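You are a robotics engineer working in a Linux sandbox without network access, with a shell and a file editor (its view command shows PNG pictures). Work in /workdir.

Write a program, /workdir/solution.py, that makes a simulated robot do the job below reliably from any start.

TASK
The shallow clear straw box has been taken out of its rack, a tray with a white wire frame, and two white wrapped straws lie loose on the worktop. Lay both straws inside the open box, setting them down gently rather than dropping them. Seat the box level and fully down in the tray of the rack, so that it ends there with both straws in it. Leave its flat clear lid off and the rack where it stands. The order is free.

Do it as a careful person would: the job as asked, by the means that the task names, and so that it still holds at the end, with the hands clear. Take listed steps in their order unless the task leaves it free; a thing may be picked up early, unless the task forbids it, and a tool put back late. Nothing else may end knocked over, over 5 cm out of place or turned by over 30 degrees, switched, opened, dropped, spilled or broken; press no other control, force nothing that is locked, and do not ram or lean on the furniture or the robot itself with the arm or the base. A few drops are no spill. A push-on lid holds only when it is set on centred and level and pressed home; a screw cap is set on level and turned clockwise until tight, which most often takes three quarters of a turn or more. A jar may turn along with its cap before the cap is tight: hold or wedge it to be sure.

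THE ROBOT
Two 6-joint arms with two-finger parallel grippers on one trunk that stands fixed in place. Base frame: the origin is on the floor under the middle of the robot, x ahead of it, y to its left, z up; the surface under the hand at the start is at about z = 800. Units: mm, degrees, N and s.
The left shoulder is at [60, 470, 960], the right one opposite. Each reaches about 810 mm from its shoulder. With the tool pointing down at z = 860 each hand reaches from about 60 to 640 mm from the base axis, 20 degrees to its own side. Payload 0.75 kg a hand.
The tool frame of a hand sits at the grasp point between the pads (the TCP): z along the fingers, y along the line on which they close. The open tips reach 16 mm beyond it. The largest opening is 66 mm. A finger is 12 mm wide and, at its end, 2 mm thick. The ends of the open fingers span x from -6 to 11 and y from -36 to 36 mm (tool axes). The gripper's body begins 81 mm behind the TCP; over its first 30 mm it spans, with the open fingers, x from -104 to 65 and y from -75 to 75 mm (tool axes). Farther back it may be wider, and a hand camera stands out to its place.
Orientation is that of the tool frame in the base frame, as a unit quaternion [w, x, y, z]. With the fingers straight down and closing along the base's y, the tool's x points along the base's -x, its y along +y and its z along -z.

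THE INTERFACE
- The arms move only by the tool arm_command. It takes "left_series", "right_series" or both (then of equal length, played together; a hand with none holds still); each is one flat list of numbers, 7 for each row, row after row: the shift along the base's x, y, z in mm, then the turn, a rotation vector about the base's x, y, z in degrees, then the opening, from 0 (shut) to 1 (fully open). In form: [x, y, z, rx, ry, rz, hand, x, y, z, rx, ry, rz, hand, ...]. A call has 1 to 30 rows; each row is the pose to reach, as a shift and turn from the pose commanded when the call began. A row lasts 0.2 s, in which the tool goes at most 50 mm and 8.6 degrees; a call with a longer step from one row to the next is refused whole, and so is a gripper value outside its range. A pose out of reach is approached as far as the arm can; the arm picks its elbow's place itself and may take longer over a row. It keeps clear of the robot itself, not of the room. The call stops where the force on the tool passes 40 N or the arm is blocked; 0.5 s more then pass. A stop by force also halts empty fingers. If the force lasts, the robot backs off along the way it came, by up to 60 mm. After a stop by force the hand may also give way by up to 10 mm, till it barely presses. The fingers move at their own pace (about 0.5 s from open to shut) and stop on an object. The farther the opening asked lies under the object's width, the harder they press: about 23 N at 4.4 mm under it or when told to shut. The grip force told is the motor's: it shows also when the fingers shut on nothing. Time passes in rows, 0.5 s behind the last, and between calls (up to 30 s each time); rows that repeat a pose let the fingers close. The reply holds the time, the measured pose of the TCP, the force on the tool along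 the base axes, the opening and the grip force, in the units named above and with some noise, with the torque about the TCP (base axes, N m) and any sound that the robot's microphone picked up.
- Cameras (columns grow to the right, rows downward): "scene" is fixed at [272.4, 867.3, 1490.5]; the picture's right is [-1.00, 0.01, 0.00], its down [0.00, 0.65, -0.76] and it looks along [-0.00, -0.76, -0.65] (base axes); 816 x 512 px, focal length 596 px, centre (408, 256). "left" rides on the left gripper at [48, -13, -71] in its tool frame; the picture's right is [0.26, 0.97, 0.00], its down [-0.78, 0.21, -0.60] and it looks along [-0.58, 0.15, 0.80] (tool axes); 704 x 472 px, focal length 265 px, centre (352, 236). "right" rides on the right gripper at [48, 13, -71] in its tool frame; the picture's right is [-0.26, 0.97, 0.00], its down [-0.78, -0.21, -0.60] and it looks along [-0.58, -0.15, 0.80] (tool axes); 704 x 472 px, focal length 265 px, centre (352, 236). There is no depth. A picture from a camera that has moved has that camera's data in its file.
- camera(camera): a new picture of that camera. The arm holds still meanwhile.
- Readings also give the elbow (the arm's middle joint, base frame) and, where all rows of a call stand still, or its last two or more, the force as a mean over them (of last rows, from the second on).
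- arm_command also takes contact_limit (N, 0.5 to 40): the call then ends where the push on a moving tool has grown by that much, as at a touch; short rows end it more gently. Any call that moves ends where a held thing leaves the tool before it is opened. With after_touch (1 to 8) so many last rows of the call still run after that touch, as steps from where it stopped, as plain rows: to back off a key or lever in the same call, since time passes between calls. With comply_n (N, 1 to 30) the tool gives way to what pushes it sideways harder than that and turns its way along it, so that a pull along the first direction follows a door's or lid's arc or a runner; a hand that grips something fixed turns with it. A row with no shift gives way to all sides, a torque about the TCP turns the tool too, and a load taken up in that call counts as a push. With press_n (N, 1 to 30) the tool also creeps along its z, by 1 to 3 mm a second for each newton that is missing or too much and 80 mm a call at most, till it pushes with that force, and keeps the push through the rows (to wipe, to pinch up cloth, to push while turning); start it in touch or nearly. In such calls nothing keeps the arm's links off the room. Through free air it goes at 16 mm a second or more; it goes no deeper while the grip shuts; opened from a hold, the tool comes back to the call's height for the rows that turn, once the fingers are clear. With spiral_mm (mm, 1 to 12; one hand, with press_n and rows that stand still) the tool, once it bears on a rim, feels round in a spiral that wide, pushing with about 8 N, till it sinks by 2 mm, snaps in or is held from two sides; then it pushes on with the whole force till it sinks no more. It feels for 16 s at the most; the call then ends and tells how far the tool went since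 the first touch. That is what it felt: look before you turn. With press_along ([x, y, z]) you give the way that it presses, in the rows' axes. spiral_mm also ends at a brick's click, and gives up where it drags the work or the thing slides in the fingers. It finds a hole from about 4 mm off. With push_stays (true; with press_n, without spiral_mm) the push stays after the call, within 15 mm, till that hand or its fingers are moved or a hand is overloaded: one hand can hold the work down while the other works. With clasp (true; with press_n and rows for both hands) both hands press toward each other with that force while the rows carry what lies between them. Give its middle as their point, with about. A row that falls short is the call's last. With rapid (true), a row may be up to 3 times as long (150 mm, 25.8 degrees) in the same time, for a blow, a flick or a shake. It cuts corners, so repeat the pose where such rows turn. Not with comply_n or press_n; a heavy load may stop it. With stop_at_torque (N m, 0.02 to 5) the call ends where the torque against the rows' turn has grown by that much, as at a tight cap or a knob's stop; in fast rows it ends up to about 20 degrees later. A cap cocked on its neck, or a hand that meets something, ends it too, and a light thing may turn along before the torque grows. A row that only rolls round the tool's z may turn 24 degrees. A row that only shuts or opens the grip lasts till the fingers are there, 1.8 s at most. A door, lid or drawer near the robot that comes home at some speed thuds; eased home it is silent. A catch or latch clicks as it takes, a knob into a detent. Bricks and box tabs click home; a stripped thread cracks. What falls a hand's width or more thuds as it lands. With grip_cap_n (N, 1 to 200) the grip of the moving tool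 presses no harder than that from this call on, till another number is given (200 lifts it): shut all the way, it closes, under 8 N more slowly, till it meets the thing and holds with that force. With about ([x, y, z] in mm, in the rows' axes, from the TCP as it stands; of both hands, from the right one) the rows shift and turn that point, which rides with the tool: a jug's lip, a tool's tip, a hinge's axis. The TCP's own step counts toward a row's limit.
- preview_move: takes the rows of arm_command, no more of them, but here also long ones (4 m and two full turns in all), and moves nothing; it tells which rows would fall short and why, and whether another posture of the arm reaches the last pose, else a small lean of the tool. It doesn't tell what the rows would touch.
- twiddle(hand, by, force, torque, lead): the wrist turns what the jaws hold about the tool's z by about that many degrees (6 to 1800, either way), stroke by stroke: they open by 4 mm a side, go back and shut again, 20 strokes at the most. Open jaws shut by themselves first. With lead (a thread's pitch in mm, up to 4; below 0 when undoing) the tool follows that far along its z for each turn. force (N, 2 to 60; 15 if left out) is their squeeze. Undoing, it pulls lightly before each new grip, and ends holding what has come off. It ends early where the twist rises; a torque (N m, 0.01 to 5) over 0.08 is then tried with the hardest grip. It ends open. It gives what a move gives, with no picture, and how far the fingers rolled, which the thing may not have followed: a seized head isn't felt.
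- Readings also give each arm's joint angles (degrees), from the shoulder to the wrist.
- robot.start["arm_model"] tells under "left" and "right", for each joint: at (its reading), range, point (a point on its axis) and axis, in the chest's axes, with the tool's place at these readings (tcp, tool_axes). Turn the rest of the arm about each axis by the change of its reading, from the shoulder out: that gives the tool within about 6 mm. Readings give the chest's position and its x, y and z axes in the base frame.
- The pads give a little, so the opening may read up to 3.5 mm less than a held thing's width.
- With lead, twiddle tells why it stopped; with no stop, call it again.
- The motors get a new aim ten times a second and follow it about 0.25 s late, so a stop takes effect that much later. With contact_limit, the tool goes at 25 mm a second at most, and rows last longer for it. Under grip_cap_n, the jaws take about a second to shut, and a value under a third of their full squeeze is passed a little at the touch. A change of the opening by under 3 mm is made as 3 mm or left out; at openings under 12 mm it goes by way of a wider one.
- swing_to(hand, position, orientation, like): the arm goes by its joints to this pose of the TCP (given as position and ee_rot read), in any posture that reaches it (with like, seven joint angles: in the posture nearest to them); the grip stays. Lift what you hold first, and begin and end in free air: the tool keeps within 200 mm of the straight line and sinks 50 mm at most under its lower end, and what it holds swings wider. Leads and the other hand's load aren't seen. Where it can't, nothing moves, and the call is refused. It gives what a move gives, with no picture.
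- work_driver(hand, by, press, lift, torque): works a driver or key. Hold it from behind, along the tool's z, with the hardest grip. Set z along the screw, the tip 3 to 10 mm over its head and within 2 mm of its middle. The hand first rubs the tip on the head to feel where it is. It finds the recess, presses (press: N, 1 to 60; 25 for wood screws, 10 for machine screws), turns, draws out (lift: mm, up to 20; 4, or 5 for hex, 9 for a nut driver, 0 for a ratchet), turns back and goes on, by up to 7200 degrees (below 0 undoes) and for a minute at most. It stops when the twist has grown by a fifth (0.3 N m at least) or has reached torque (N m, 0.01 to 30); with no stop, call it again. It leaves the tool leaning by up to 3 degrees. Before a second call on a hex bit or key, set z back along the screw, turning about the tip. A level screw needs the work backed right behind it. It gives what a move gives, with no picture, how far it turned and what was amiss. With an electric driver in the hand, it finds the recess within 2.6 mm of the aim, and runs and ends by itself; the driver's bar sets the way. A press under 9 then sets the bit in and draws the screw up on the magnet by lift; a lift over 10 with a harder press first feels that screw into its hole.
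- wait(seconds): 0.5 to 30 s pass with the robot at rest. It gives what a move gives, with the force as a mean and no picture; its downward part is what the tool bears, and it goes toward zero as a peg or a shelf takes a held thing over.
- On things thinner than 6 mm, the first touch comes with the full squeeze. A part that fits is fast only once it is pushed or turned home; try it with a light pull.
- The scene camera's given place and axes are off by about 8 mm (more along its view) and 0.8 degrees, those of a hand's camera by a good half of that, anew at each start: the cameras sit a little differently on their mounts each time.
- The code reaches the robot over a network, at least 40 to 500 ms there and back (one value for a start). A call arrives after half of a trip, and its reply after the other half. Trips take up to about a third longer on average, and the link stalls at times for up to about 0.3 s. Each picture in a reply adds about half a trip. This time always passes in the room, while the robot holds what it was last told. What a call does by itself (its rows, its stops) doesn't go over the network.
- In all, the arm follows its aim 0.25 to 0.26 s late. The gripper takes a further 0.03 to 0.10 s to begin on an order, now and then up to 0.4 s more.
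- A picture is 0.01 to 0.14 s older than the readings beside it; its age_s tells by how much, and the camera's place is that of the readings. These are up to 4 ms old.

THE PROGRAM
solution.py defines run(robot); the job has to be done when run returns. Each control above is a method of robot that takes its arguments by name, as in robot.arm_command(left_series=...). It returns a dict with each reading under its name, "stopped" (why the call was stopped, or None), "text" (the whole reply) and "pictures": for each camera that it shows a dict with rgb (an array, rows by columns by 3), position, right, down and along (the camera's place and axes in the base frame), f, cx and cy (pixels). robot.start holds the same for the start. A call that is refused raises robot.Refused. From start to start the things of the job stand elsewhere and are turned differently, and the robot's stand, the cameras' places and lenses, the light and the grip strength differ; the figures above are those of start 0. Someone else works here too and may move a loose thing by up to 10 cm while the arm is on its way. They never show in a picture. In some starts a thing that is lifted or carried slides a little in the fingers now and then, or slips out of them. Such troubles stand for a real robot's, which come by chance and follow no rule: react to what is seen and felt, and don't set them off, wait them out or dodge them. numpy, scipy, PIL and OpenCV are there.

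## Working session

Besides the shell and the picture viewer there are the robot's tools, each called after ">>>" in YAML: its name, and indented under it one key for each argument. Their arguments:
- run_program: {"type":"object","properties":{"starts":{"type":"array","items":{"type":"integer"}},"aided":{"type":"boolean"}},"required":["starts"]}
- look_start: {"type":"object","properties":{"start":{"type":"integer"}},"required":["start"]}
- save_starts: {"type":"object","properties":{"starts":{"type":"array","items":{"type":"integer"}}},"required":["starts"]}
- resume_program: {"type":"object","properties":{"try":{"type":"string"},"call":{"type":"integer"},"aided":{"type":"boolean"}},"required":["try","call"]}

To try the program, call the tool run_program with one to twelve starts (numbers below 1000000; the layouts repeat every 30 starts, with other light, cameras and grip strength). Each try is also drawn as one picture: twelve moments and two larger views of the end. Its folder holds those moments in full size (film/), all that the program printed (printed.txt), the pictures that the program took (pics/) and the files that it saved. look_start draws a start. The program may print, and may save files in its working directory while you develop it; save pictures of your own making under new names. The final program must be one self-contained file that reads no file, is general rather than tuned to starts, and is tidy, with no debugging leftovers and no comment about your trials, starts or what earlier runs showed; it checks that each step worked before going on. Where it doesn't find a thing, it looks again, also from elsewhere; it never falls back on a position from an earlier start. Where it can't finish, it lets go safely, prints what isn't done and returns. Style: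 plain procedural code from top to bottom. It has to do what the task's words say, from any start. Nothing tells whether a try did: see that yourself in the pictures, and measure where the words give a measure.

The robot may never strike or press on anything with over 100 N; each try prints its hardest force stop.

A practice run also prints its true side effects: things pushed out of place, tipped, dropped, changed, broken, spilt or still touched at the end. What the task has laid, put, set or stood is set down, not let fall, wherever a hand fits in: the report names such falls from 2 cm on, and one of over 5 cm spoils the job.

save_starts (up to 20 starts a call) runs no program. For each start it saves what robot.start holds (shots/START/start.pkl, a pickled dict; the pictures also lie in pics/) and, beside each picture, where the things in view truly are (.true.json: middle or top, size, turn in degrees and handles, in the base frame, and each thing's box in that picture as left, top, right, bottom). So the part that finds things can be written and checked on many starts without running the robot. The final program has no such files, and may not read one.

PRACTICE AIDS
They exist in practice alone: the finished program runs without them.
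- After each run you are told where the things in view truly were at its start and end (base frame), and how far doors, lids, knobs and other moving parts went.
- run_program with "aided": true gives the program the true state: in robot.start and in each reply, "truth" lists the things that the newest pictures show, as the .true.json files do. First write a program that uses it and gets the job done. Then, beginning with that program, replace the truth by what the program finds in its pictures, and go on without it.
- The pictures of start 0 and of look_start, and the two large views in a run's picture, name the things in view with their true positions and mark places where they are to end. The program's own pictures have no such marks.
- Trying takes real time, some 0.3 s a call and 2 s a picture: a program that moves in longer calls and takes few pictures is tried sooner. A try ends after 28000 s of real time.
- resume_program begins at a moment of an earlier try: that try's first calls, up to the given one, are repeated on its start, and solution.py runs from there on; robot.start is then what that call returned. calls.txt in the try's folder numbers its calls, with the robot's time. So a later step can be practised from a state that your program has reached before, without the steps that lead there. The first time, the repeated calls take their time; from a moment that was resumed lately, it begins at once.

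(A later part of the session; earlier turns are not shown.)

```bash
cd /workdir && cat src/d_move.py src/e_job.py
```

```text
# ---------------------------------------------------------------- moving

def command_for(s, hand, q, lead=0):
    """The command that brings the joints to q against their sag and friction. lead is 1 or -1 for a joint
    on its way up or down, and 0 for one at rest."""
    upper, fore = UPPER_ARM * np.sin(np.radians(q[1])), FOREARM * np.sin(np.radians(q[1] + q[2]))
    sag = np.array([0, 0.0032 * upper + 0.0024 * fore, 0.0015 * fore, 0, 0, 0])
    friction = np.array([0.13, 0.34 + 0.62 * abs(sag[1]), 0.44, 0.11, 0.24, 0.15])
    return q - sag + lead * friction + ((1 - lead) * s.trim[hand][0] + (1 + lead) * s.trim[hand][1]) / 2


def take_in(s, hand, reply):
    """Take in the readings after a hand's move. An arm's wobble is forgotten as its posture changes."""
    s.reply = reply
    for arm in HANDS:
        q, part = joints(arm, read_frame(reply, arm)), AT[f"{arm} wobble"]
        kept = np.exp(-norm((q - s.q[arm]) / [40, 40, 40, 80, 80, 160]))
        s.q[arm] = q
        s.x[part] *= kept
        s.P[part] *= kept
        s.P[:, part] *= kept
        doubt(s, f"{arm} wobble", WOBBLE * np.sqrt(1 - kept**2))
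    if reply["stopped"]:
        s.command[hand] = s.q[hand]
        raise Setback(f"the {hand} arm was stopped: {reply['stopped']}")


def swing(s, hand, pose):
    """Move a hand to a pose close by. This fixes the commanded pose, from which all rows count."""
    command = command_for(s, hand, joints_for(s, hand, pose))
    T = links(hand, command)[2] @ FLIP
    reply = s.robot.swing_to(hand=hand, position=T[:3, 3].tolist(), like=s.reply[f"{hand}_joint angles"],
                             orientation=np.roll(Rotation.from_matrix(T[:3, :3]).as_quat(), 1).tolist())
    s.command[hand] = command
    take_in(s, hand, reply)


def send(s, hand, commands, openings):
    """Play joint commands as rows of arm_command. The last opening holds from then on."""
    chain = [s.command[hand]]
    for q in commands:
        step = inv(links(hand, chain[-1])[2]) @ links(hand, q)[2]
        parts = max(norm(step[:3, 3]) / 45, np.degrees(Rotation.from_matrix(step[:3, :3]).magnitude()) / 7.8)
        chain += list(np.linspace(chain[-1], q, int(parts) + 2)[1:])
    openings = np.r_[openings, [openings[-1]] * len(chain)]
    s.opening[hand] = openings[-1]
    for first in range(1, len(chain), 30):
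        T = links(hand, np.array(chain[first - 1:first + 30]))[2]
        turns = Rotation.from_matrix(T[1:, :3, :3] @ T[0, :3, :3].T).as_rotvec(degrees=True)
        rows = np.c_[T[1:, :3, 3] - T[0, :3, 3], turns, openings[first - 1:][:len(turns)] / OPEN]
        reply = s.robot.arm_command(**{f"{hand}_series": rows.ravel().tolist()})
        s.command[hand] = chain[first - 1 + len(rows)]
        take_in(s, hand, reply)


def leads(s, hand, aims):
    """Which way each joint is going at each of these aims, from -1 to 1."""
    found = [np.zeros(6)]
    for step in np.diff(aims, axis=0, prepend=[s.q[hand]]):
        found.append(np.clip(found[-1] + step / 0.2, -1, 1))
    return found[1:]


def move(s, hand, way, pace=22.0):
    """Move a hand through poses in free air, pace mm in a row, and ease the push off at the end.
    What each joint misses by trims its later commands in that direction."""
    way = unwound(hand, np.vstack([hand_pose(s, hand), way]))
    legs = np.diff(way, axis=0)
    marks = np.cumsum(np.r_[0, np.maximum(norm(legs[:, :3], axis=1), 3.5 * norm(legs[:, 3:], axis=1)) + 1e-6])
    count = int(marks[-1] / pace) + 3
    steps = np.cumsum(np.min([np.ones(count), np.arange(1, count + 1) / 2, np.arange(count, 0, -1) / 3], 0))
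    aims = joints_for(s, hand, np.stack([np.interp(steps / steps[-1] * marks[-1], marks, column) for column in way.T], 1))
    going = leads(s, hand, aims)
    commands = [command_for(s, hand, q, lead) for q, lead in zip(aims, going)]
    send(s, hand, commands + [commands[-1]] * 2 + [command_for(s, hand, aims[-1])], [s.opening[hand]])
    if distance(way[-1], hand_pose(s, hand)) > 30:
        swing(s, hand, hand_pose(s, hand))
        raise Setback(f"the {hand} arm does not get where it is sent")
    s.trim[hand] += 0.35 * np.clip(aims[-1] - s.q[hand], -0.5, 0.5) * [1 - going[-1], 1 + going[-1]]


def settle(s, hand, pose, tolerance=2.0):
    """Move to a pose close by, and correct until the hand is there."""
    for _ in range(3):
        if distance(unwound(hand, pose), hand_pose(s, hand)) > tolerance:
            move(s, hand, [pose], pace=10)


def touch_down(s, hand, pose):
    """Lower a hand in small steps toward a pose and a little beyond, until it lags or the force rises,
    and take the push off again. Tells whether it met anything."""
    depths = np.arange(pose[2] - hand_pose(s, hand)[2] + 3, 9, 1.1)
    aims = joints_for(s, hand, pose - poses(0, 0, depths, 0, 0, 0))
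    lags, pushes, met = [], [], False
    for depth, q, lead in zip(depths, aims, leads(s, hand, aims)):
        send(s, hand, [command_for(s, hand, q, lead)], [s.opening[hand]])
        lags.append(hand_pose(s, hand)[2] - pose[2] + depth)
        pushes.append(s.reply[f"{hand}_ft_force"][2])
        met = lags[-1] > min(lags[-5:]) + 2.2 or len(pushes) > 3 and pushes[-1] > np.median(pushes[-6:-1]) + 3.5
        if met:
            break
    send(s, hand, [command_for(s, hand, s.q[hand])], [s.opening[hand]])
    return met


def fingers(s, hand, opening):
    send(s, hand, [s.command[hand]] * (6 if opening == 0 else 2), [opening])


def pinch(s, hand):
    """Close the fingers on a straw, which a full grip would crush. The jaws move by whole millimetres, and squeeze
    on if they stay over half a millimetre wider than asked: so they are sent just under the straw's width,
    and then asked for nearly that width."""
    width = 2 * OUTLINE["straw"][0] - 0.1
    for _ in range(4):
        fingers(s, hand, width + 7)
        stop = width - 1.2 + (s.reply[f"{hand}_opening"] - width + 1.21) % 1
        send(s, hand, [s.command[hand]] * 2, [stop + 0.3, np.clip(width - 0.2, stop + 0.3, stop + 0.75)])
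        if s.reply[f"{hand}_grasp_force"] > 1.6:
            return
        width = min(width, s.reply[f"{hand}_opening"])


def travel(s, hand, goal, load=None):
    """Move a hand to a pose along a clear way."""
    start = hand_pose(s, hand)
    grip = frame(s.x[AT[load]]) if load else None
    opening = s.reply[f"{hand}_opening"]
    at_ends = room(s, hand, np.array([start, goal]), opening, load, grip)
    for wanted in (0.5, 0.35, 0.2, 0.1):
        way, least, _ = route(s, hand, start, goal, opening, load, grip)
        if least > min(wanted, at_ends[0] - 0.05, max(at_ends[1] - 0.05, 0.1)):
            return move(s, hand, way, pace=22 if least > 0.7 else 12)
    raise Setback(f"there is no clear way for the {hand} hand")


def park(s, hand):
    """Take a hand out of the way, to where its camera overlooks the worktop."""
    side = 1 if hand == "left" else -1
    pose = np.array([230, 400 * side, 1090, -55 * side, -15, 0])
    if distance(pose, hand_pose(s, hand)) > 30:
        travel(s, hand, pose)
    if s.opening[hand] < OPEN:
        fingers(s, hand, OPEN)


def rise(s, hand, height):
    """Lift a hand straight up, or as near to that as there is room for."""
    start = hand_pose(s, hand)
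    ends = start + [[x, y, z, 0, 0, 0] for z in (height, 0.7 * height) for x in (0, -8, 8) for y in (0, -8, 8)]
    free = room(s, hand, ends, s.reply[f"{hand}_opening"])
    move(s, hand, [ends[np.argmax(np.minimum(free, 0.5))]], pace=10)


# ---------------------------------------------------------------- the job

def inside(s, straw):
    """Whether a straw lies in the box, all of it under the rim."""
    T = frame(within(s, straw, "box"))
    return bool(np.all(np.abs(T[:2, 3]) < [55, 45]) and T[2, 3] + 76 * abs(T[2, 1]) < 28)


def seated(s):
    """Whether the box stands level on the tray's floor."""
    feet = carry(frame(within(s, "box", "rack")), corners((-55, -84, 0), (55, 84, 0)))
    return bool(np.all(np.abs(feet - [0, 0, TRAY_FLOOR]) < [72, 94, 6]))


def still_to_do(s):
    """The things that aren't known to be where they belong."""
    straws = [straw for straw in STRAWS if not ({straw, "box"} <= s.known and inside(s, straw))]
    return straws + ["box"] * (not ({"box", "rack"} <= s.known and seated(s)))


def sort_straws(s):
    """Straws that lie in the box go where the box goes."""
    for straw in STRAWS:
        if {straw, "box"} <= s.known and s.held.get(straw) not in HANDS:
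            hold(s, straw, "box" if inside(s, straw) else None)


def inspect(s, name, hand, near=None):
    """Look closely at where a thing is believed to be. Tells whether it was seen."""
    target = place(s, name)[:3, 3] + [0, 0, 20]
    travel(s, hand, viewpoint(s, hand, target, HANDLING[kind(name)].range, hand_pose(s, hand) if near is None else near))
    if s.opening[hand] < OPEN:
        fingers(s, hand, OPEN)
    seen = look(s, [hand], hunt=[name])
    sort_straws(s)
    return name in seen


def survey(s):
    """Park the hands and find all things; for those that don't show, look again from along the worktop."""
    for hand in HANDS:
        park(s, hand)
    missing = set(THINGS).difference(look(s, HANDS, hunt=THINGS), s.held)
    for hand, x, y in (("left", 400, 50), ("left", 400, 250), ("right", 380, -180), ("left", 330, 380), ("left", 480, 180)):
        if missing:
            s.known -= missing - {"rack"}
            travel(s, hand, viewpoint(s, hand, np.array([x, y, TABLE]), 300, hand_pose(s, hand)))
            missing = missing.difference(look(s, [hand], hunt=missing))
            park(s, hand)
    sort_straws(s)
    if missing:
        raise Setback("not found: " + ", ".join(sorted(missing)))


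def gripped(s, hand, name):
    if name == "box":
        return 0.3 < s.reply[f"{hand}_opening"] < 8
    return s.reply[f"{hand}_grasp_force"] > 0.8


def check_grip(s, hand, name):
    if not gripped(s, hand, name):
        raise Setback(f"the {name} is not between the fingers")


def pick_up(s, name, hand, grip):
    """Take a thing in this grip, after a close look at it, and lift it."""
    how = HANDLING[kind(name)]
    up = np.array([0, 0, how.hover, 0, 0, 0])

    def grasp():
        return unwound(hand, pose_of(place(s, name) @ inv(grip)))

    planned = grasp()
    seen = inspect(s, name, hand, planned + up)
    for _ in range(3):
        if not seen or distance(grasp(), planned) > 25:
            raise Setback(f"the {name} is no longer where it was")
        travel(s, hand, grasp() + up)
        seen = look(s, [hand], hunt=[name]).get(name, ())
        if hand in seen and distance(grasp() + up, hand_pose(s, hand)) < 14:
            break
    else:
        raise Setback(f"the {hand} hand does not get over the {name}")
    fingers(s, hand, how.gape)
    settle(s, hand, grasp() + 0.6 * up)
    s.handled.add(name)
    if name == "box":
        settle(s, hand, grasp())
        fingers(s, hand, 0)
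    else:
        settle(s, hand, grasp() + 0.25 * up)
        touch_down(s, hand, grasp())
        pinch(s, hand)
    check_grip(s, hand, name)
    s.origin = place(s, name)
    hold(s, name, hand)
    doubt(s, name, [1, 6, 1, 4, 1, 1.5])                # closing has centred the thing between the pads and turned it in line
    observe(s, lambda x: pose_of(frame(x[..., AT[name]]) @ inv(grip))[..., [1, 3]], [0.7, 0.7])
    move(s, hand, [lifted(s, hand, name, place(s, name), frame(s.x[AT[name]]))], pace=8)
    check_grip(s, hand, name)


def loosen(s, name, much):
    """Allow for a held thing's sliding and turning between the pads."""
    grip = frame(s.x[AT[name]])
    slides = np.diag([5, 0.5, 3, 0.7, 4, 2 if name == "box" else 0.1]) * much
    change = wrap(pose_of(frame(1e-3 * slides) @ grip) - s.x[AT[name]]) / 1e-3
    s.P[AT[name], AT[name]] += change.T @ change


def line_up(s, name, hand, spot, base):
    """Bring the held thing over a spot in the frame of base, and correct by sight until it is there.
    The other hand lends its camera."""
    helper = HANDS[1 - HANDS.index(hand)]

    def above():
        return lifted(s, hand, name, place(s, base) @ spot, frame(s.x[AT[name]]))

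    seen = ()
    for attempt in range(6):
        if attempt == 0 or distance(above(), hand_pose(s, hand)) > 20:
            travel(s, hand, above(), name)
        settle(s, hand, above(), 3)
        check_grip(s, hand, name)
        if base not in seen or name not in seen:
            target = place(s, name)[:3, 3] + [0, 0, 20 * (name == "box")]
            travel(s, helper, viewpoint(s, helper, target, HANDLING["box"].range, hand_pose(s, helper)))
        loosen(s, name, 0.3 if name in seen else 1)
        seen = look(s, [hand, helper], hunt=[] if base in seen else [base])
        if base in seen and (name in seen or attempt > 1) and distance(above(), hand_pose(s, hand)) < 7:
            return settle(s, hand, above())
    raise Setback(f"the {name} does not get over its place")


def set_down(s, name, hand, T):
    """Lower the held thing until it rests at the frame T, and let go."""
    pose = unwound(hand, pose_of(T @ inv(frame(s.x[AT[name]]))))
    if room(s, hand, pose[None], HANDLING[kind(name)].release, name)[0] < 0:
        raise Setback(f"there is no room to set the {name} down")
    settle(s, hand, pose + [0, 0, 10, 0, 0, 0], 2.5)
    touch_down(s, hand, pose - [0, 0, 1, 0, 0, 0])
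    check_grip(s, hand, name)
    let_go(s, hand)


def let_go(s, hand):
    """Open the fingers a little and lift them clear. What they held lies below them, or has to be sought."""
    opening = max(s.reply[f"{hand}_opening"], s.opening[hand]) + 8
    for name in [name for name in THINGS if s.held.get(name) == hand]:
        hold(s, name, None)
        x, y, _, yaw, _, _ = s.x[AT[name]]
        rest = [x, y, support(s, name, (x, y)), yaw, 0, 0]
        s.x, s.P = reset(s.x, s.P, name, rest, [4, 4, 3, 3, 2 if name == "box" else 0.4, 2])
        opening = max(opening, HANDLING[kind(name)].release)
        if not gripped(s, hand, name):
            s.known.discard(name)
    fingers(s, hand, min(opening, OPEN))
    if hand_pose(s, hand)[2] < TABLE + 75:
        rise(s, hand, TABLE + 80 - hand_pose(s, hand)[2])


def transfer(s, name):
    """Take a straw into the box, or the box into the tray or, failing that, to a spot from which it gets there."""
    base = "rack" if name == "box" else "box"
    frames, costs = goals(s, name)
    plan = choose(s, name, HANDS, frames, costs)
    if name == "box" and (plan is None or plan[0] > 6 + 2 * s.stopovers):
        spots, onward = stopovers(s)
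        detour = choose(s, name, HANDS, spots, onward + 3)
        if detour and (plan is None or detour[0] < plan[0]):
            plan, frames = detour, spots
            s.stopovers += 1
    if plan is None:
        raise Setback(f"there is no way to take the {name} where it belongs")
    _, hand, grip, k = plan
    spot = inv(place(s, base)) @ frames[k]
    pick_up(s, name, hand, grip)
    line_up(s, name, hand, spot, base)
    set_down(s, name, hand, place(s, base) @ spot)
    inspect(s, name, hand)


def recover(s):
    """Put back whatever a hand still holds or, if that has failed, set it down where it is. Open the hands."""
    for hand in HANDS:
        for name in THINGS:
            if s.held.get(name) == hand and gripped(s, hand, name):
                origin, s.origin = s.origin, None
                if origin is not None:
                    travel(s, hand, lifted(s, hand, name, origin, frame(s.x[AT[name]])), name)
                height = place(s, name)[2, 3] - support(s, name, place(s, name)[:2, 3])
                touch_down(s, hand, hand_pose(s, hand) - [0, 0, height, 0, 0, 0])
        if s.opening[hand] < OPEN:
            let_go(s, hand)


def draw_back(s):
    """Take the hands up and toward their shoulders, away from whatever stands on the worktop."""
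    for hand in HANDS:
        q = s.q[hand]
        if q[2] < 12:                                   # tipping the wrist first makes a straight elbow fold the right way
            straight = q + q[2] * np.array([0, 0.5, -1, 0, 0.5, 0])
            send(s, hand, straight + [[0, 0, 0, 0, 7, 0], [0, -5, 8, 0, 3, 0], [0, -11, 16, 0, -3, 0]], [OPEN])
        start = hand_pose(s, hand)
        inward = (SHOULDER[hand] - start[:3])[:2]
        swing(s, hand, start + [*(50 * inward / norm(inward)), np.clip(1080 - start[2], 0, 45), 0, 0, 0])


def run(robot):
    s = first_belief(robot)
    for hand in HANDS:
        fit_fingers(s, hand, robot.start["pictures"][hand])
    draw_back(s)
    for rounds_left in range(14, -1, -1):
        try:
            recover(s)
            survey(s)
            if not still_to_do(s):
                break
            if rounds_left > 1:
                transfer(s, still_to_do(s)[0])
        except (Setback, robot.Refused) as setback:
            print("Setback:", setback)
    print("Not done: " + ", ".join(still_to_do(s)) if still_to_do(s) else "Both straws lie in the box, and the box is seated.")
```

```bash
cd /workdir && cat dev/hooks.py dev/lk.py dev/rp.py dev/sub.py; ls runs | tail -30
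```

```text
# ================================================================ development hooks
import pickle, time, copy
np.set_printoptions(suppress=True, linewidth=200, precision=1)
_LOG=[];_T={'truth':{}};_OUT=open('trace.txt','w')
def _p(*a):
    print(*a,file=_OUT,flush=True)
def _wrap(name,after):
    f=globals()[name]
    def g(*a,**k):
        t=time.process_time()
        try: r=f(*a,**k)
        except Exception as e:
            _p('   !',name,repr(e)[:200]);raise
        after(r,time.process_time()-t,*a,**k);return r
    globals()[name]=g
def _state(s):
    return {k:copy.deepcopy(v) for k,v in vars(s).items() if k not in('robot','reply')}|{'reply':{k:v for k,v in s.reply.items() if k not in('pictures',)}}
def _true(name,truth,est):
    out=[]
    for t in truth or []:
        k={'wrapped straw':'straw','clear straw box':'box'}.get(t['name'],'rack' if t['name']=='cup rack' and 'top' in t else None)
        if k==kind(name):
            c=np.array(t.get('centre',t.get('top')),float);h={'straw':3,'box':20,'rack':4}[k]
            m=carry(frame(est),np.array([[0,0,h]]))[0]
            out.append(np.r_[m-c,wrap(est[3]-t['yaw'],360 if k=='rack' else 180),t.get('tilt',0)])
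    return min(out,key=lambda e:norm(e[:4])) if out else None
class _Robot:
    def __init__(self,r): self.r=r;self.start=r.start;self.Refused=r.Refused;self.pics={};self.n=0
    def camera(self,camera):
        r=self.r.camera(camera=camera);self.n+=1;self.pics[camera]=r['pictures'][camera]
        if r.get('truth'): _T['truth']=_T.get('now',[])+r['truth'];_T['now']=_T['truth']
        return r
    def swing_to(self,**k):
        self.n+=1;return self.r.swing_to(**k)
    def arm_command(self,**k):
        self.n+=1;return self.r.arm_command(**k)
_look=look;_fit_all=fit_all;_seek=seek
def fit_all(s,views,name,first):
    r=_fit_all(s,views,name,first)
    _T.setdefault('fits',{}).setdefault(name,[]).append('%s%d'%('t' if first.score==0 else '',r.score)+('/%.1f'%r.share if first.score==0 else ''))
    return r
def look(s,hands,hunt=()):
    cameras=['scene',*hands]
    before=_state(s);_T['now']=[];_T['fits']={};t=time.process_time()
    seen=_look(s,hands,hunt)
    _p('#%d LOOK %d'%(s.robot.n,len(_LOG)),cameras,'hunt',list(hunt),'%.1fs'%(time.process_time()-t))
    for n in THINGS:
        if n in s.known:
            p=pose_of(place(s,n));e=_true(n,_T['truth'],p)
            _p('     %-6s'%n[:6],''.join(c[0] if c in seen.get(n,()) else '-' for c in ('scene','left','right')),p,s.held.get(n,''),' '.join(_T['fits'].get(n,[])),'' if e is None else 'ERR %s'%e)
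        elif n in _T['fits']: _p('     %-6s'%n[:6],'unknown',' '.join(_T['fits'][n]))
    pics={c:{k:(cv2.imencode('.png',v[...,::-1])[1] if k=='rgb' else v) for k,v in s.robot.pics[c].items()} for c in cameras}
    _LOG.append(dict(before=before,after=_state(s),pics=pics,cameras=list(cameras),hunt=list(hunt),seen=seen,truth=_T['truth'],n=s.robot.n))
    return seen
def _moved(r,t,s,hand,way,pace=22):
    g=unwound(hand,np.array(way)[-1]);_p('#%d move'%s.robot.n,hand[0],g,'err',hand_pose(s,hand)-g,'F',s.reply[hand+'_ft_force'],'op',s.reply[hand+'_opening'],s.reply[hand+'_grasp_force'],'t',s.reply['clock'])
_wrap('move',_moved)
_wrap('fingers',lambda r,t,s,hand,opening:_p('#%d fingers'%s.robot.n,hand[0],opening,'->',s.reply[hand+'_opening'],s.reply[hand+'_grasp_force'],hand_pose(s,hand)))
_wrap('choose',lambda r,t,s,name,*a:_p('CHOOSE',name,None if r is None else ('%.1f'%r[0],r[1],pose_of(inv(r[2])),pose_of(a[1][r[3]])),'%.1fs'%t))
_wrap('route',lambda r,t,s,hand,*a:_p('   route',hand[0],'least %.2f'%r[1],'%.1fs'%t) if r[1]<.8 else None)
_wrap('pinch',lambda r,t,s,hand:_p('#%d pinch'%s.robot.n,'%.2f'%s.opening[hand],'->',s.reply[hand+'_opening'],s.reply[hand+'_grasp_force'],hand_pose(s,hand)))
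_register=register
def register(s,view,names):
    h=view.camera;a=pose_of(place(s,h));v=np.trace(s.P[AT[h],AT[h]]);_register(s,view,names);d=wrap(pose_of(place(s,h))-a)
    for k in _T['fits'].values():
        if k[-1]!='|': k.append('|')
    if norm(d[:3])>3 or norm(d[3:])>1.5 or np.trace(s.P[AT[h],AT[h]])>v+.01: _p('   register',h,d,'ANEW' if np.trace(s.P[AT[h],AT[h]])>v+.01 else '')
_wrap('swing',lambda r,t,s,hand,pose:_moved(r,t,s,hand,[pose]))
_touch=touch_down
def touch_down(s,hand,pose):
    k=len(_SENT);r=_touch(s,hand,pose)
    _p('#%d touch'%s.robot.n,hand[0],pose,r,'z',np.array([x['z1']-pose[2] for x in _SENT[k:]]),'Fz',np.array([x['F'][2] for x in _SENT[k:]]),'err',hand_pose(s,hand)-unwound(hand,pose))
    return r
_SENT=[];_send=send
def send(s,hand,commands,openings):
    rec=dict(hand=hand,q0=s.q[hand].copy(),c0=s.command[hand].copy(),commands=np.array(commands),held=dict(s.held),t0=s.reply['clock'],z=hand_pose(s,hand)[2])
    try: _send(s,hand,commands,openings)
    finally:
        rec.update(q=s.q[hand].copy(),t=s.reply['clock'],stopped=s.reply.get('stopped'),z1=hand_pose(s,hand)[2],F=s.reply[hand+'_ft_force']);_SENT.append(rec)
        if len(openings)>1: _p('   jaws',np.round(openings,2).tolist(),s.reply[hand+'_opening'],s.reply[hand+'_grasp_force'],'%.1fs'%(rec['t']-rec['t0']))
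_run=run
def run(robot):
    try: _run(_Robot(robot))
    finally: pickle.dump(_LOG,open('looks.pkl','wb'));pickle.dump(_SENT,open('sent.pkl','wb'))
import sys,time,pickle,glob,copy; sys.path.insert(0,'/workdir/dev')
from sheet import sheet
exec(''.join(open('/workdir/src/'+f+'.py').read() for f in ('a_head','b_vision','c_plan','d_move','e_job')))
np.set_printoptions(suppress=True,linewidth=220,precision=1)
def rundir(r):
    a,_,b=str(r).partition('s'); return sorted(glob.glob('/workdir/runs/%03d_start%s'%(int(a),b or '*')))[0]
def looks(r): return pickle.load(open(rundir(r)+'/looks.pkl','rb'))
def pics(L): return {c:{**p,'rgb':cv2.imdecode(p['rgb'],1)[...,::-1].copy()} for c,p in L['pics'].items()}
def state(L,when='before'):
    s=SimpleNamespace(**copy.deepcopy(L[when]));P=pics(L)
    s.robot=SimpleNamespace(camera=lambda camera:{'pictures':P});return s
COL={'rack':(0,200,255),'box':(0,255,0),'first straw':(255,0,0),'second straw':(255,0,255),'left':(255,255,0),'right':(255,255,0)}
def drawfit(im,s,v,n,x,col,txt='',k=1,o=(0,0)):
    e=outline(inv(camera_frame(s,v.camera,x))@place(s,n,x),EDGES[kind(n)])[0];e=e[e[...,2].min(1)>15];uv=(pixels(v,e)+.5-o)*k-.5
    for a,b in uv:
        if max(np.abs(a).max(),np.abs(b).max())>1e4: continue
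        a,b=a+(b-a)*.3,a+(b-a)*.7;cv2.line(im,(a*16).astype(int),(b*16).astype(int),col,1,cv2.LINE_AA,4)
    if len(uv) and txt:cv2.putText(im,txt,uv[0,0].astype(int),0,.45,col,1,cv2.LINE_AA)
def shot(L,c,s=None,draw=True,focus=None):
    s=s or state(L,'after');p=pics(L)[c];v=make_view(s,c,p);im=p['rgb'];k,o=1,(0,0)
    if focus:
        m=pixels(v,carry(inv(camera_frame(s,c,s.x))@place(s,focus),np.array([[0,0,15.]])))[0];k=3 if c=='scene' else 2
        w,h=704//k,472//k;o=np.clip(m-[w/2,h/2],0,[im.shape[1]-w,im.shape[0]-h]).astype(int)
        im=cv2.resize(im[o[1]:o[1]+h,o[0]:o[0]+w],None,fx=k,fy=k,interpolation=cv2.INTER_CUBIC)
    im=np.ascontiguousarray(im)
    if draw:
        for n in s.known: drawfit(im,s,v,n,s.x,COL[n],k=k,o=o)
    return im
if __name__=='__main__':
    A=sys.argv[1:];draw='-n' not in A;focus=next((a[2:] for a in A if a.startswith('-f')),None)
    focus={'1':STRAWS[0],'2':STRAWS[1]}.get(focus,focus);ims=[];lab=[]
    for a in A:
        if a[0]=='-': continue
        r,items=a.split(':');LL=looks(r)
        for it in items.split(','):
            i=int(it.rstrip('lrs'));L=LL[i]
            for c in L['cameras']:
                if it[-1].isdigit() or c[0] in it: ims.append(shot(L,c,draw=draw,focus=focus));lab.append('%s %d %s'%(r,i,c))
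    sheet(ims,2 if len(ims)<7 else 3,'/workdir/dev/v.png',lab,1 if len(ims)<7 else .75)
"""replay looks offline: rp.py RUN first last  (carries the belief's camera part over if -c)"""
import sys; sys.path.insert(0,'/workdir/dev')
import lk; from lk import *
import os; os.chdir('/tmp')
G=vars(lk); exec(open('/workdir/dev/hooks.py').read().replace("open('trace.txt','w')","sys.stdout"),G)
r=sys.argv[1];LL=looks(r)
for i in map(int,sys.argv[2:]):
    L=LL[i];s=state(L);P=pics(L)
    if not hasattr(s,'first_P'): s.first_P=LL[0]['before']['P']
    s.robot=G['_Robot'](SimpleNamespace(start=None,Refused=None,camera=lambda camera:{'pictures':P,'truth':L['truth']}))
    G['look'](s,[c for c in L['cameras'] if c!='scene'],L['hunt']);print('   left',s.x[AT['left']],'\n   right',s.x[AT['right']])
A,B,C,D,E,H=['/workdir/'+f for f in ('src/a_head.py','src/b_vision.py','src/c_plan.py','src/d_move.py','src/e_job.py','dev/hooks.py')]
def sub(path, old, new, count=1):
    t=open(path).read()
    assert t.count(old)>=1,(path,old)
    open(path,'w').write(t.replace(old,new,count))
def between(path,a,b,new):
    t=open(path).read();i=t.index(a);j=t.index(b,i) if b else len(t)
    open(path,'w').write(t[:i]+new+t[j:])
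017_start15
018_start15
019_start15
020_start15
021_start15
022_start15
023_start15
024_start0
024_start19
024_start2
024_start22
024_start3
024_start7
025_start0
025_start3
026_start0
027_start0
028_start0
029_start0
030_start0
030_start19
030_start2
030_start22
030_start3
030_start7
031_start19
032_start0
032_start19
032_start3
032_start7
```

```bash
cd /workdir && grep -v -E "move|route|jaws|fingers" runs/030_start2/trace.txt | cut -c1-190 | tail -n +95 | head -90
```

```text
     box    --- [ 350.3 -218.9  807.9    8.1    2.     2.6]  t31/0.7 24 21 20 | t28/0.8 16 22 8 32 28 18 ERR [13.1 -4.7  3.8  0.1  0. ]
     first  s-r [ 347.2 -213.3  808.7   26.5    0.2   -0.1] box t6/0.9 | t-4/1.0 71 48 54 72 72 68 ERR [-4.8 -0.3  0.7 -0.5  0. ]
     second s-r [ 318.4 -218.4  814.6   26.3    0.8   -5.7] box t1/0.9 28 27 26 | t83/1.0 ERR [-5.7 -1.1  6.6 -1.7  0. ]
#157 LOOK 17 ['scene', 'left', 'right'] hunt ['rack', 'box', 'first straw', 'second straw'] 10.0s
     rack   slr [ 335.8 -212.6  800.4 -172.7   -0.    -0.1]  t142/0.8 119 118 66 | t295/0.8 14 24 15 -20 277 277 107 ERR [-5.2 -0.6  0.4 -0.7  0. ]
     box    s-- [ 351.  -219.3  808.6    7.4    1.6    2.4]  t50/0.6 23 21 21 | t41/0.7 26 7 14 3 -3 -14 ERR [13.7 -5.1  4.6 -0.6  0. ]
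     first  s-r [ 347.  -213.4  809.    26.4   -0.    -0.4] box t42/0.9 27 25 23 | t78/1.0 62 59 43 67 66 64 ERR [-5.  -0.4  1.  -0.6  0. ]
     second s-r [ 328.1 -235.6  808.5   27.4    0.3    0.2] box t45/1.0 32 32 30 | t46/1.0 45 44 36 61 61 58 ERR [  4.1 -18.6   0.5  -0.6   0. ]
CHOOSE box None 0.0s
CHOOSE box None 4.7s
#160 LOOK 18 ['scene', 'left', 'right'] hunt ['rack', 'box', 'first straw', 'second straw'] 11.4s
     rack   slr [ 335.8 -212.7  800.4 -172.6   -0.    -0.1]  t123/0.7 13 11 11 | t294/0.8 33 -1 -13 -20 -27 279 276 99 ERR [-5.2 -0.7  0.4 -0.6  0. ]
     box    s-- [ 351.2 -219.5  808.9    7.4    1.4    2.3]  t53/0.6 24 24 23 | t40/0.7 25 22 29 3 -4 2 ERR [13.8 -5.2  4.9 -0.6  0. ]
     first  s-r [ 346.9 -213.3  809.    26.4   -0.1   -0.6] box t42/0.9 27 25 24 | t81/1.0 54 50 45 68 68 69 ERR [-5.1 -0.2  1.  -0.6  0. ]
     second s-r [ 328.1 -235.5  808.8   27.4    0.3   -0.1] box t36/0.9 32 31 30 | t73/0.9 38 49 38 62 61 61 ERR [  4.1 -18.5   0.8  -0.6   0. ]
CHOOSE box None 0.0s
CHOOSE box None 5.2s
#163 LOOK 19 ['scene', 'left', 'right'] hunt ['rack', 'box', 'first straw', 'second straw'] 12.0s
     rack   slr [ 335.8 -212.7  800.5 -172.7   -0.    -0.1]  t123/0.7 12 | t309/0.8 -15 14 -12 -36 -38 -21 292 290 93 ERR [-5.2 -0.7  0.5 -0.7  0. ]
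     box    s-- [ 351.3 -219.7  809.2    7.4    1.3    2.3]  t55/0.6 22 22 22 | t41/0.7 19 18 25 2 5 -14 ERR [13.8 -5.5  5.2 -0.6  0. ]
     first  s-r [ 346.9 -213.3  809.    26.4   -0.    -0.6] box t42/0.9 31 27 27 | t82/1.0 67 52 52 70 68 69 ERR [-5.1 -0.3  1.  -0.6  0. ]
     second s-r [ 328.1 -235.8  809.    27.4    0.3   -0.1] box t37/0.9 31 31 30 | t73/0.9 44 46 37 61 61 54 ERR [  4.2 -18.8   1.   -0.6   0. ]
CHOOSE box None 0.0s
CHOOSE box None 5.5s
#166 LOOK 20 ['scene', 'left', 'right'] hunt ['rack', 'box', 'first straw', 'second straw'] 12.0s
     rack   slr [ 335.7 -212.7  800.5 -172.6   -0.    -0.1]  t123/0.7 16 11 8 | t310/0.8 20 -1 12 -7 -17 -22 294 294 132 ERR [-5.3 -0.7  0.5 -0.6  0. ]
     box    s-- [ 351.3 -219.8  809.4    7.3    1.2    2.3]  t57/0.6 24 23 21 | t41/0.7 16 23 21 -3 -4 2 ERR [13.9 -5.5  5.3 -0.7  0. ]
     first  s-r [ 346.8 -213.2  809.    26.4   -0.    -0.6] box t42/0.9 27 27 24 | t82/1.0 52 52 51 69 69 66 ERR [-5.2 -0.2  1.  -0.6  0. ]
     second s-r [ 328.  -235.5  809.1   27.4    0.3   -0.2] box t37/0.9 32 32 30 | t73/0.9 43 50 38 61 61 54 ERR [  4.  -18.5   1.1  -0.6   0. ]
CHOOSE box None 0.0s
CHOOSE box None 4.6s
#169 LOOK 21 ['scene', 'left', 'right'] hunt ['rack', 'box', 'first straw', 'second straw'] 9.0s
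     rack   slr [ 335.7 -212.6  800.5 -172.7   -0.    -0.1]  t122/0.7 12 10 10 | t313/0.8 7 20 0 -8 295 192 104 ERR [-5.3 -0.6  0.5 -0.7  0. ]
     box    s-- [ 351.5 -219.9  809.6    7.2    1.     2.3]  t59/0.6 25 21 19 | t48/0.7 24 21 18 -2 -5 ERR [14.  -5.7  5.5 -0.8  0. ]
     first  s-r [ 346.8 -213.2  809.    26.4   -0.1   -0.6] box t42/0.9 31 27 26 | t82/1.0 67 51 51 69 66 50 ERR [-5.3 -0.2  1.  -0.6  0. ]
     second s-r [ 327.9 -235.4  809.1   27.3    0.2   -0.2] box t37/0.9 31 31 30 | t73/0.9 44 44 34 61 56 54 ERR [  3.9 -18.4   1.1  -0.7   0. ]
CHOOSE box None 0.0s
CHOOSE box None 4.0s
#172 LOOK 22 ['scene', 'left', 'right'] hunt ['rack', 'box', 'first straw', 'second straw'] 9.1s
     rack   slr [ 335.6 -212.7  800.5 -172.7   -0.    -0.1]  t123/0.7 27 23 11 | t313/0.8 10 35 0 -34 295 295 293 ERR [-5.4 -0.7  0.5 -0.7  0. ]
     box    s-- [ 351.6 -220.   809.7    7.2    0.9    2.3]  t57/0.6 24 21 20 | t45/0.7 17 12 19 -4 2 -1 ERR [14.  -5.8  5.7 -0.8  0. ]
     first  s-r [ 346.7 -213.2  809.    26.4   -0.1   -0.6] box t42/0.9 31 27 27 | t81/1.0 66 49 49 68 66 69 ERR [-5.3 -0.2  1.  -0.6  0. ]
     second s-r [ 327.8 -235.4  809.1   27.3    0.2   -0.3] box t37/0.9 32 31 31 | t73/0.9 44 44 36 62 61 56 ERR [  3.8 -18.4   1.1  -0.7   0. ]
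CHOOSE box None 0.0s
CHOOSE box None 4.1s
#175 LOOK 23 ['scene', 'left', 'right'] hunt ['rack', 'box', 'first straw', 'second straw'] 9.3s
     rack   slr [ 335.5 -212.6  800.5 -172.7   -0.    -0.1]  t123/0.7 23 19 18 | t303/0.8 7 0 -6 285 284 105 ERR [-5.5 -0.6  0.5 -0.7  0. ]
     box    s-- [ 351.7 -220.1  809.9    7.2    0.8    2.3]  t59/0.6 24 23 22 | t42/0.7 10 15 22 -10 2 -17 ERR [14.1 -5.8  5.8 -0.8  0. ]
     first  s-r [ 346.7 -213.1  809.    26.4   -0.1   -0.6] box t42/0.9 31 29 27 | t82/1.0 67 68 68 67 69 39 ERR [-5.3 -0.1  1.  -0.6  0. ]
     second s-r [ 327.8 -235.4  809.1   27.3    0.2   -0.3] box t37/0.9 32 32 31 | t73/0.9 44 44 36 62 61 55 ERR [  3.8 -18.4   1.1  -0.7   0. ]
CHOOSE box None 0.0s
CHOOSE box None 4.4s
#178 LOOK 24 ['scene', 'left', 'right'] hunt ['rack', 'box', 'first straw', 'second straw'] 9.8s
     rack   slr [ 335.5 -212.6  800.5 -172.7   -0.    -0.1]  t121/0.7 15 12 8 | t301/0.8 0 9 -3 -12 -13 278 278 91 ERR [-5.5 -0.6  0.5 -0.7  0. ]
     box    s-- [ 351.8 -220.2  810.     7.1    0.8    2.3]  t59/0.6 27 25 24 | t47/0.7 14 13 22 -11 0 -4 -5 ERR [14.1 -5.9  5.9 -0.9  0. ]
     first  s-r [ 346.7 -213.1  808.9   26.4    0.    -0.6] box t42/0.9 27 27 25 | t82/1.0 54 53 50 69 66 69 ERR [-5.3 -0.1  0.9 -0.6  0. ]
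     second s-r [ 327.8 -235.4  809.1   27.3    0.3   -0.3] box t37/0.9 31 31 30 | t73/0.9 44 44 34 61 62 57 ERR [  3.8 -18.3   1.1  -0.7   0. ]
CHOOSE box None 0.0s
CHOOSE box None 4.5s
#181 LOOK 25 ['scene', 'left', 'right'] hunt ['rack', 'box', 'first straw', 'second straw'] 8.8s
     rack   slr [ 335.5 -212.6  800.5 -172.7   -0.    -0.1]  t121/0.7 13 13 9 | t297/0.8 -6 -14 3 -3 -19 -15 275 274 103 ERR [-5.5 -0.6  0.5 -0.7  0. ]
     box    s-- [ 351.7 -220.2  810.1    7.2    0.8    2.2]  t57/0.6 24 24 23 | t46/0.7 25 32 24 -1 -6 0 ERR [14.1 -6.   6.  -0.8  0. ]
     first  s-r [ 346.7 -213.1  808.9   26.4    0.2   -0.6] box t43/0.9 28 27 27 | t83/1.0 54 55 53 62 67 69 ERR [-5.3 -0.1  0.9 -0.6  0. ]
     second s-r [ 327.8 -235.4  809.1   27.3    0.4   -0.3] box t37/0.9 32 32 30 | t75/0.9 44 44 37 62 62 55 ERR [  3.9 -18.4   1.1  -0.7   0. ]
CHOOSE box None 0.0s
CHOOSE box None 4.2s
#184 LOOK 26 ['scene', 'left', 'right'] hunt ['rack', 'box', 'first straw', 'second straw'] 8.9s
     rack   slr [ 335.5 -212.6  800.5 -172.7   -0.    -0.1]  t123/0.7 12 11 8 | t307/0.8 -13 -5 26 282 107 123 ERR [-5.5 -0.6  0.5 -0.7  0. ]
     box    s-- [ 351.7 -220.3  810.1    7.2    0.8    2.2]  t58/0.6 21 20 20 | t45/0.7 16 15 24 -2 4 -6 ERR [14.1 -6.   6.1 -0.8  0. ]
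     first  s-r [ 346.7 -213.1  808.9   26.4    0.3   -0.6] box t43/0.9 31 28 25 | t82/1.0 66 51 43 68 66 69 ERR [-5.3 -0.1  0.9 -0.6  0. ]
     second s-r [ 327.8 -235.4  809.1   27.3    0.5   -0.3] box t37/0.9 32 31 31 | t73/0.9 44 46 38 61 62 54 ERR [  3.8 -18.4   1.1  -0.7   0. ]
CHOOSE box None 0.0s
CHOOSE box None 4.2s
#187 LOOK 27 ['scene', 'left', 'right'] hunt ['rack', 'box', 'first straw', 'second straw'] 8.9s
     rack   slr [ 335.5 -212.6  800.5 -172.7   -0.    -0.1]  t123/0.7 21 11 11 | t306/0.8 22 8 31 281 99 130 ERR [-5.5 -0.6  0.5 -0.7  0. ]
     box    s-- [ 351.8 -220.4  810.2    7.1    0.7    2.2]  t58/0.6 22 21 20 | t42/0.7 20 11 17 4 -6 1 ERR [14.2 -6.1  6.2 -0.9  0. ]
     first  s-r [ 346.6 -213.1  808.9   26.4    0.4   -0.6] box t43/0.9 31 27 27 | t82/1.0 67 51 49 69 67 70 ERR [-5.4 -0.1  0.9 -0.6  0. ]
     second s-r [ 327.8 -235.4  809.1   27.3    0.5   -0.3] box t37/0.9 31 31 31 | t73/0.9 43 45 37 61 61 55 ERR [  3.8 -18.3   1.1  -0.7   0. ]
#190 LOOK 28 ['scene', 'left', 'right'] hunt ['rack', 'box', 'first straw', 'second straw'] 8.9s
     rack   slr [ 335.5 -212.6  800.5 -172.7   -0.    -0.1]  t122/0.7 12 10 10 | t302/0.8 12 -8 8 -9 0 11 280 90 98 ERR [-5.5 -0.6  0.5 -0.7  0. ]
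     box    s-- [ 351.8 -220.5  810.3    7.2    0.7    2.2]  t57/0.6 26 21 20 | t43/0.7 13 32 10 2 -1 -19 ERR [14.2 -6.2  6.3 -0.8  0. ]
     first  s-r [ 346.6 -213.1  808.9   26.4    0.4   -0.5] box t42/0.9 31 29 27 | t82/1.0 67 50 49 67 69 67 ERR [-5.4 -0.   0.9 -0.6  0. ]
     second s-r [ 327.7 -235.3  809.1   27.3    0.6   -0.3] box t37/0.9 32 32 30 | t74/0.9 44 43 37 57 61 61 ERR [  3.7 -18.3   1.1  -0.7   0. ]
```

```bash
cd /workdir && grep -v -E "route|jaws" runs/030_start2/trace.txt | cut -c1-170 | awk '/LOOK 12 /{f=1} /LOOK 17 /{f=0} f' | head -60; python dev/lk.py -fbox 30s2:15,16 30s2:17s
```

```text
#110 LOOK 12 ['scene', 'right'] hunt ['box'] 2.0s
     rack   s-- [ 339.7 -213.8  800.6 -172.5   -0.    -0.1]  t169/0.9 | t175/0.9 ERR [-1.3 -1.8  0.6 -0.5  0. ]
     box    s-r [398.1  41.9 799.7  89.5   0.1  -0.1]  t57/0.4 28 22 10 | t108/0.4 7 45 9 93 38 37 ERR [ 0.1 -1.1 -0.3 -0.5  0. ]
     first  s-r [398.   55.3 804.1 108.7  -0.1  -0. ] box t24/0.4 | t51/0.8 ERR [-0.  -2.7  0.1 -0.3  0. ]
     second s-r [398.   27.  804.  109.3  -0.2  -0.1] box t21/0.5 | t61/1.0 ERR [ 0.  -2.1 -0.  -0.7  0. ]
#111 fingers r 28 -> 27.9 0.2 [394.8 -16.2 871.5 179.4   0.5  -0.1]
#112 move r [394.5 -16.7 857.6 179.5   0.1   0.1] err [-1.  -1.1 -2.5  0.2 -0.2  0.3] F [-7.7, -10.1, -4.4] op 27.9 0.1 t 241.1
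#113 move r [394.5 -16.7 857.6 179.5   0.1   0.1] err [ 0.4  0.9 -0.5 -0.2  0.2 -0.2] F [12.2, 16.6, 0.8] op 27.9 0.2 t 243.2
#114 move r [394.5 -16.7 834.8 179.5   0.1   0.1] err [ 0.2  0.1  3.  -0.   0.1  0. ] F [-9.9, -12.8, -2.4] op 27.9 0.1 t 245.6
#115 move r [394.5 -16.7 834.8 179.5   0.1   0.1] err [ 0.1  0.6  0.7 -0.1 -0.  -0.2] F [6.0, 8.4, 0.8] op 27.9 0.2 t 247.7
#116 fingers r 0 -> 2.0 32.6 [394.2 -16.3 835.9 179.3   0.   -0.1]
#117 move r [394.2 -16.3 869.9 179.3   0.   -0.1] err [ 0.5  0.8 -0.8 -0.1 -0.1  0.1] F [10.4, 13.6, 0.5] op 2.0 32.8 t 252.8
#119 move r [ 278.2 -218.7  874.8   97.5   -0.2   -0.2] err [-0.5  0.5  1.7  0.2 -0.2 -0.3] F [1.7, 3.9, -0.4] op 2.0 33.2 t 262.6
#120 move l [ 344.   -40.3  967.1 -108.   -44.2    0. ] err [ 1.   1.4  2.2 -0.7 -0.1  0.5] F [-1.1, 0.3, -0.7] op 66.0 0.0 t 268.9
#123 LOOK 13 ['scene', 'right', 'left'] hunt ['rack'] 3.6s
     rack   slr [ 339.8 -213.9  800.6 -172.5   -0.1   -0.1]  t118/0.7 102 102 55 | t215/0.7 196 135 9 195 195 135 ERR [-1.2 -1.9  0.6 -0.5  0. ]
     box    --- [ 340.2 -219.8  837.     7.3   -2.9   -9.5] right t20/0.4 | t27/0.6 ERR [ 1.8 -4.7 -3.3 -0.7  1. ]
     first  sl- [ 353.6 -217.3  842.1   26.2    0.1   -9.8] box t28/0.6 | t49/1.0 ERR [ 2.4 -7.8 -2.  -0.8  1. ]
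     second s-- [ 325.2 -220.9  840.4   26.9    0.2  -10.1] box t28/0.8 | t38/1.0 ERR [ 3.  -7.5 -3.6 -1.1  1. ]
#124 move r [ 277.2 -220.3  881.4   97.7   -9.9    2.5] err [ 1.   0.4  0.1  0.2 -0.1 -0.2] F [4.8, 6.9, -0.1] op 2.0 33.3 t 276.6
#125 move l [318.2 -59.5 971.8 -77.8 -40.9   0. ] err [-1.2  0.4 -1.  -0.1  0.1  0. ] F [-3.5, 7.1, -4.6] op 66.0 0.0 t 279.5
#128 LOOK 14 ['scene', 'right', 'left'] hunt [] 0.6s
     rack   slr [ 339.8 -213.8  800.5 -172.5   -0.1   -0.1]  t118/0.6 | t214/0.9 ERR [-1.2 -1.8  0.5 -0.5  0. ]
     box    sl- [ 332.7 -206.3  843.9    7.8    2.9   10. ] right t22/0.4 | t58/0.6 ERR [-1.9  0.4  1.6 -1.2 10. ]
     first  sl- [ 347.4 -205.2  847.4   26.9   -0.9   10.5] box t22/0.6 | t54/0.8 ERR [-1.4  0.3  1.4 -0.1 10. ]
     second sl- [ 319.  -208.9  848.8   27.2   -1.    10.2] box t24/0.6 | t60/0.8 ERR [-0.8  0.6  1.7 -0.8 10. ]
#129 move r [ 278.9 -222.7  873.6   98.1    0.1   -0.3] err [ 0.2 -1.  -0.6  0.   0.3  0.2] F [-1.0, -1.1, -2.2] op 2.0 33.2 t 284.2
#132 LOOK 15 ['scene', 'right', 'left'] hunt [] 0.5s
     rack   slr [ 339.7 -213.8  800.5 -172.5   -0.1   -0.1]  t119/0.6 | t222/0.9 ERR [-1.2 -1.8  0.5 -0.5  0. ]
     box    sl- [ 336.2 -214.2  837.     7.8    0.     1.3] right t16/0.3 | t65/0.6 ERR [-1.7  1.3 -0.  -0.2  0. ]
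     first  sl- [ 350.  -213.2  841.4   26.9   -0.7    1.4] box t27/0.6 | t65/0.9 ERR [-1.9  0.7  0.4 -0.1  0. ]
     second sl- [ 321.8 -217.2  841.3   27.2   -0.7    0.9] box t27/0.6 | t66/0.9 ERR [-2.2  0.7  0.3 -0.8  0. ]
#133 move r [ 279.1 -222.8  874.2   97.9    1.6    0. ] err [-0.8 -0.9 -0.9 -0.1  0.1  0.1] F [-1.9, -2.3, -2.7] op 2.0 33.6 t 288.4
#134 move r [ 279.1 -222.8  850.2   97.9    1.6    0. ] err [ 0.8  0.9  0.1  0.  -0.2 -0. ] F [6.1, 6.9, -0.2] op 2.0 33.1 t 290.9
#145 touch r [ 279.1 -222.8  839.2   97.9    1.6    0. ] True z [8.7 7.  5.8 4.4 3.2 2.9 2.2 2.  0.8 0.6 0.6] Fz [ 6.8  6.4  6.1  5.6  5.9  7.1  7.7  7.8  8.  13.9 -3.4] 
#146 fingers r 16 -> 16.0 0.0 [ 278.9 -222.6  840.1   97.8    1.5    0. ]
#147 move r [ 278.9 -222.6  868.    97.8    1.5    0. ] err [-0.   0.2  0.2 -0.2  0.   0.1] F [-0.1, 1.7, -3.1] op 16.0 0.1 t 306.4
#149 move r [ 287.1 -220.2 1007.8   -4.5   -1.8    0. ] err [-0.8 -0.4  0.   0.1 -0.1  0. ] F [-2.4, -1.1, -5.2] op 16.0 0.2 t 316.3
#150 fingers r 66.0 -> 66.0 0.1 [ 286.  -220.8 1008.2   -4.4   -1.8   -0.1]
#152 LOOK 16 ['scene', 'right'] hunt ['box'] 3.8s
     rack   s-r [ 336.2 -212.6  800.5 -172.7   -0.    -0.1]  t161/0.9 | t252/0.8 ERR [-4.8 -0.6  0.5 -0.7  0. ]
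     box    --- [ 350.3 -218.9  807.9    8.1    2.     2.6]  t31/0.7 24 21 20 | t28/0.8 16 22 8 32 28 18 ERR [13.1 -4.7  3.8  0.1  0. ]
     first  s-r [ 347.2 -213.3  808.7   26.5    0.2   -0.1] box t6/0.9 | t-4/1.0 71 48 54 72 72 68 ERR [-4.8 -0.3  0.7 -0.5  0. ]
     second s-r [ 318.4 -218.4  814.6   26.3    0.8   -5.7] box t1/0.9 28 27 26 | t83/1.0 ERR [-5.7 -1.1  6.6 -1.7  0. ]
#153 move l [ 230.  400. 1090.  -55.  -15.    0.] err [-0.3 -0.3  0.6  0.2 -0.4  0.5] F [3.4, 1.8, 6.2] op 66.0 0.1 t 329.1
#154 move r [ 230. -400. 1090.   55.  -15.    0.] err [ 0.2 -0.8  1.4 -0.  -0.5 -0.2] F [-0.2, 1.8, -2.3] op 66.0 0.0 t 332.9
```

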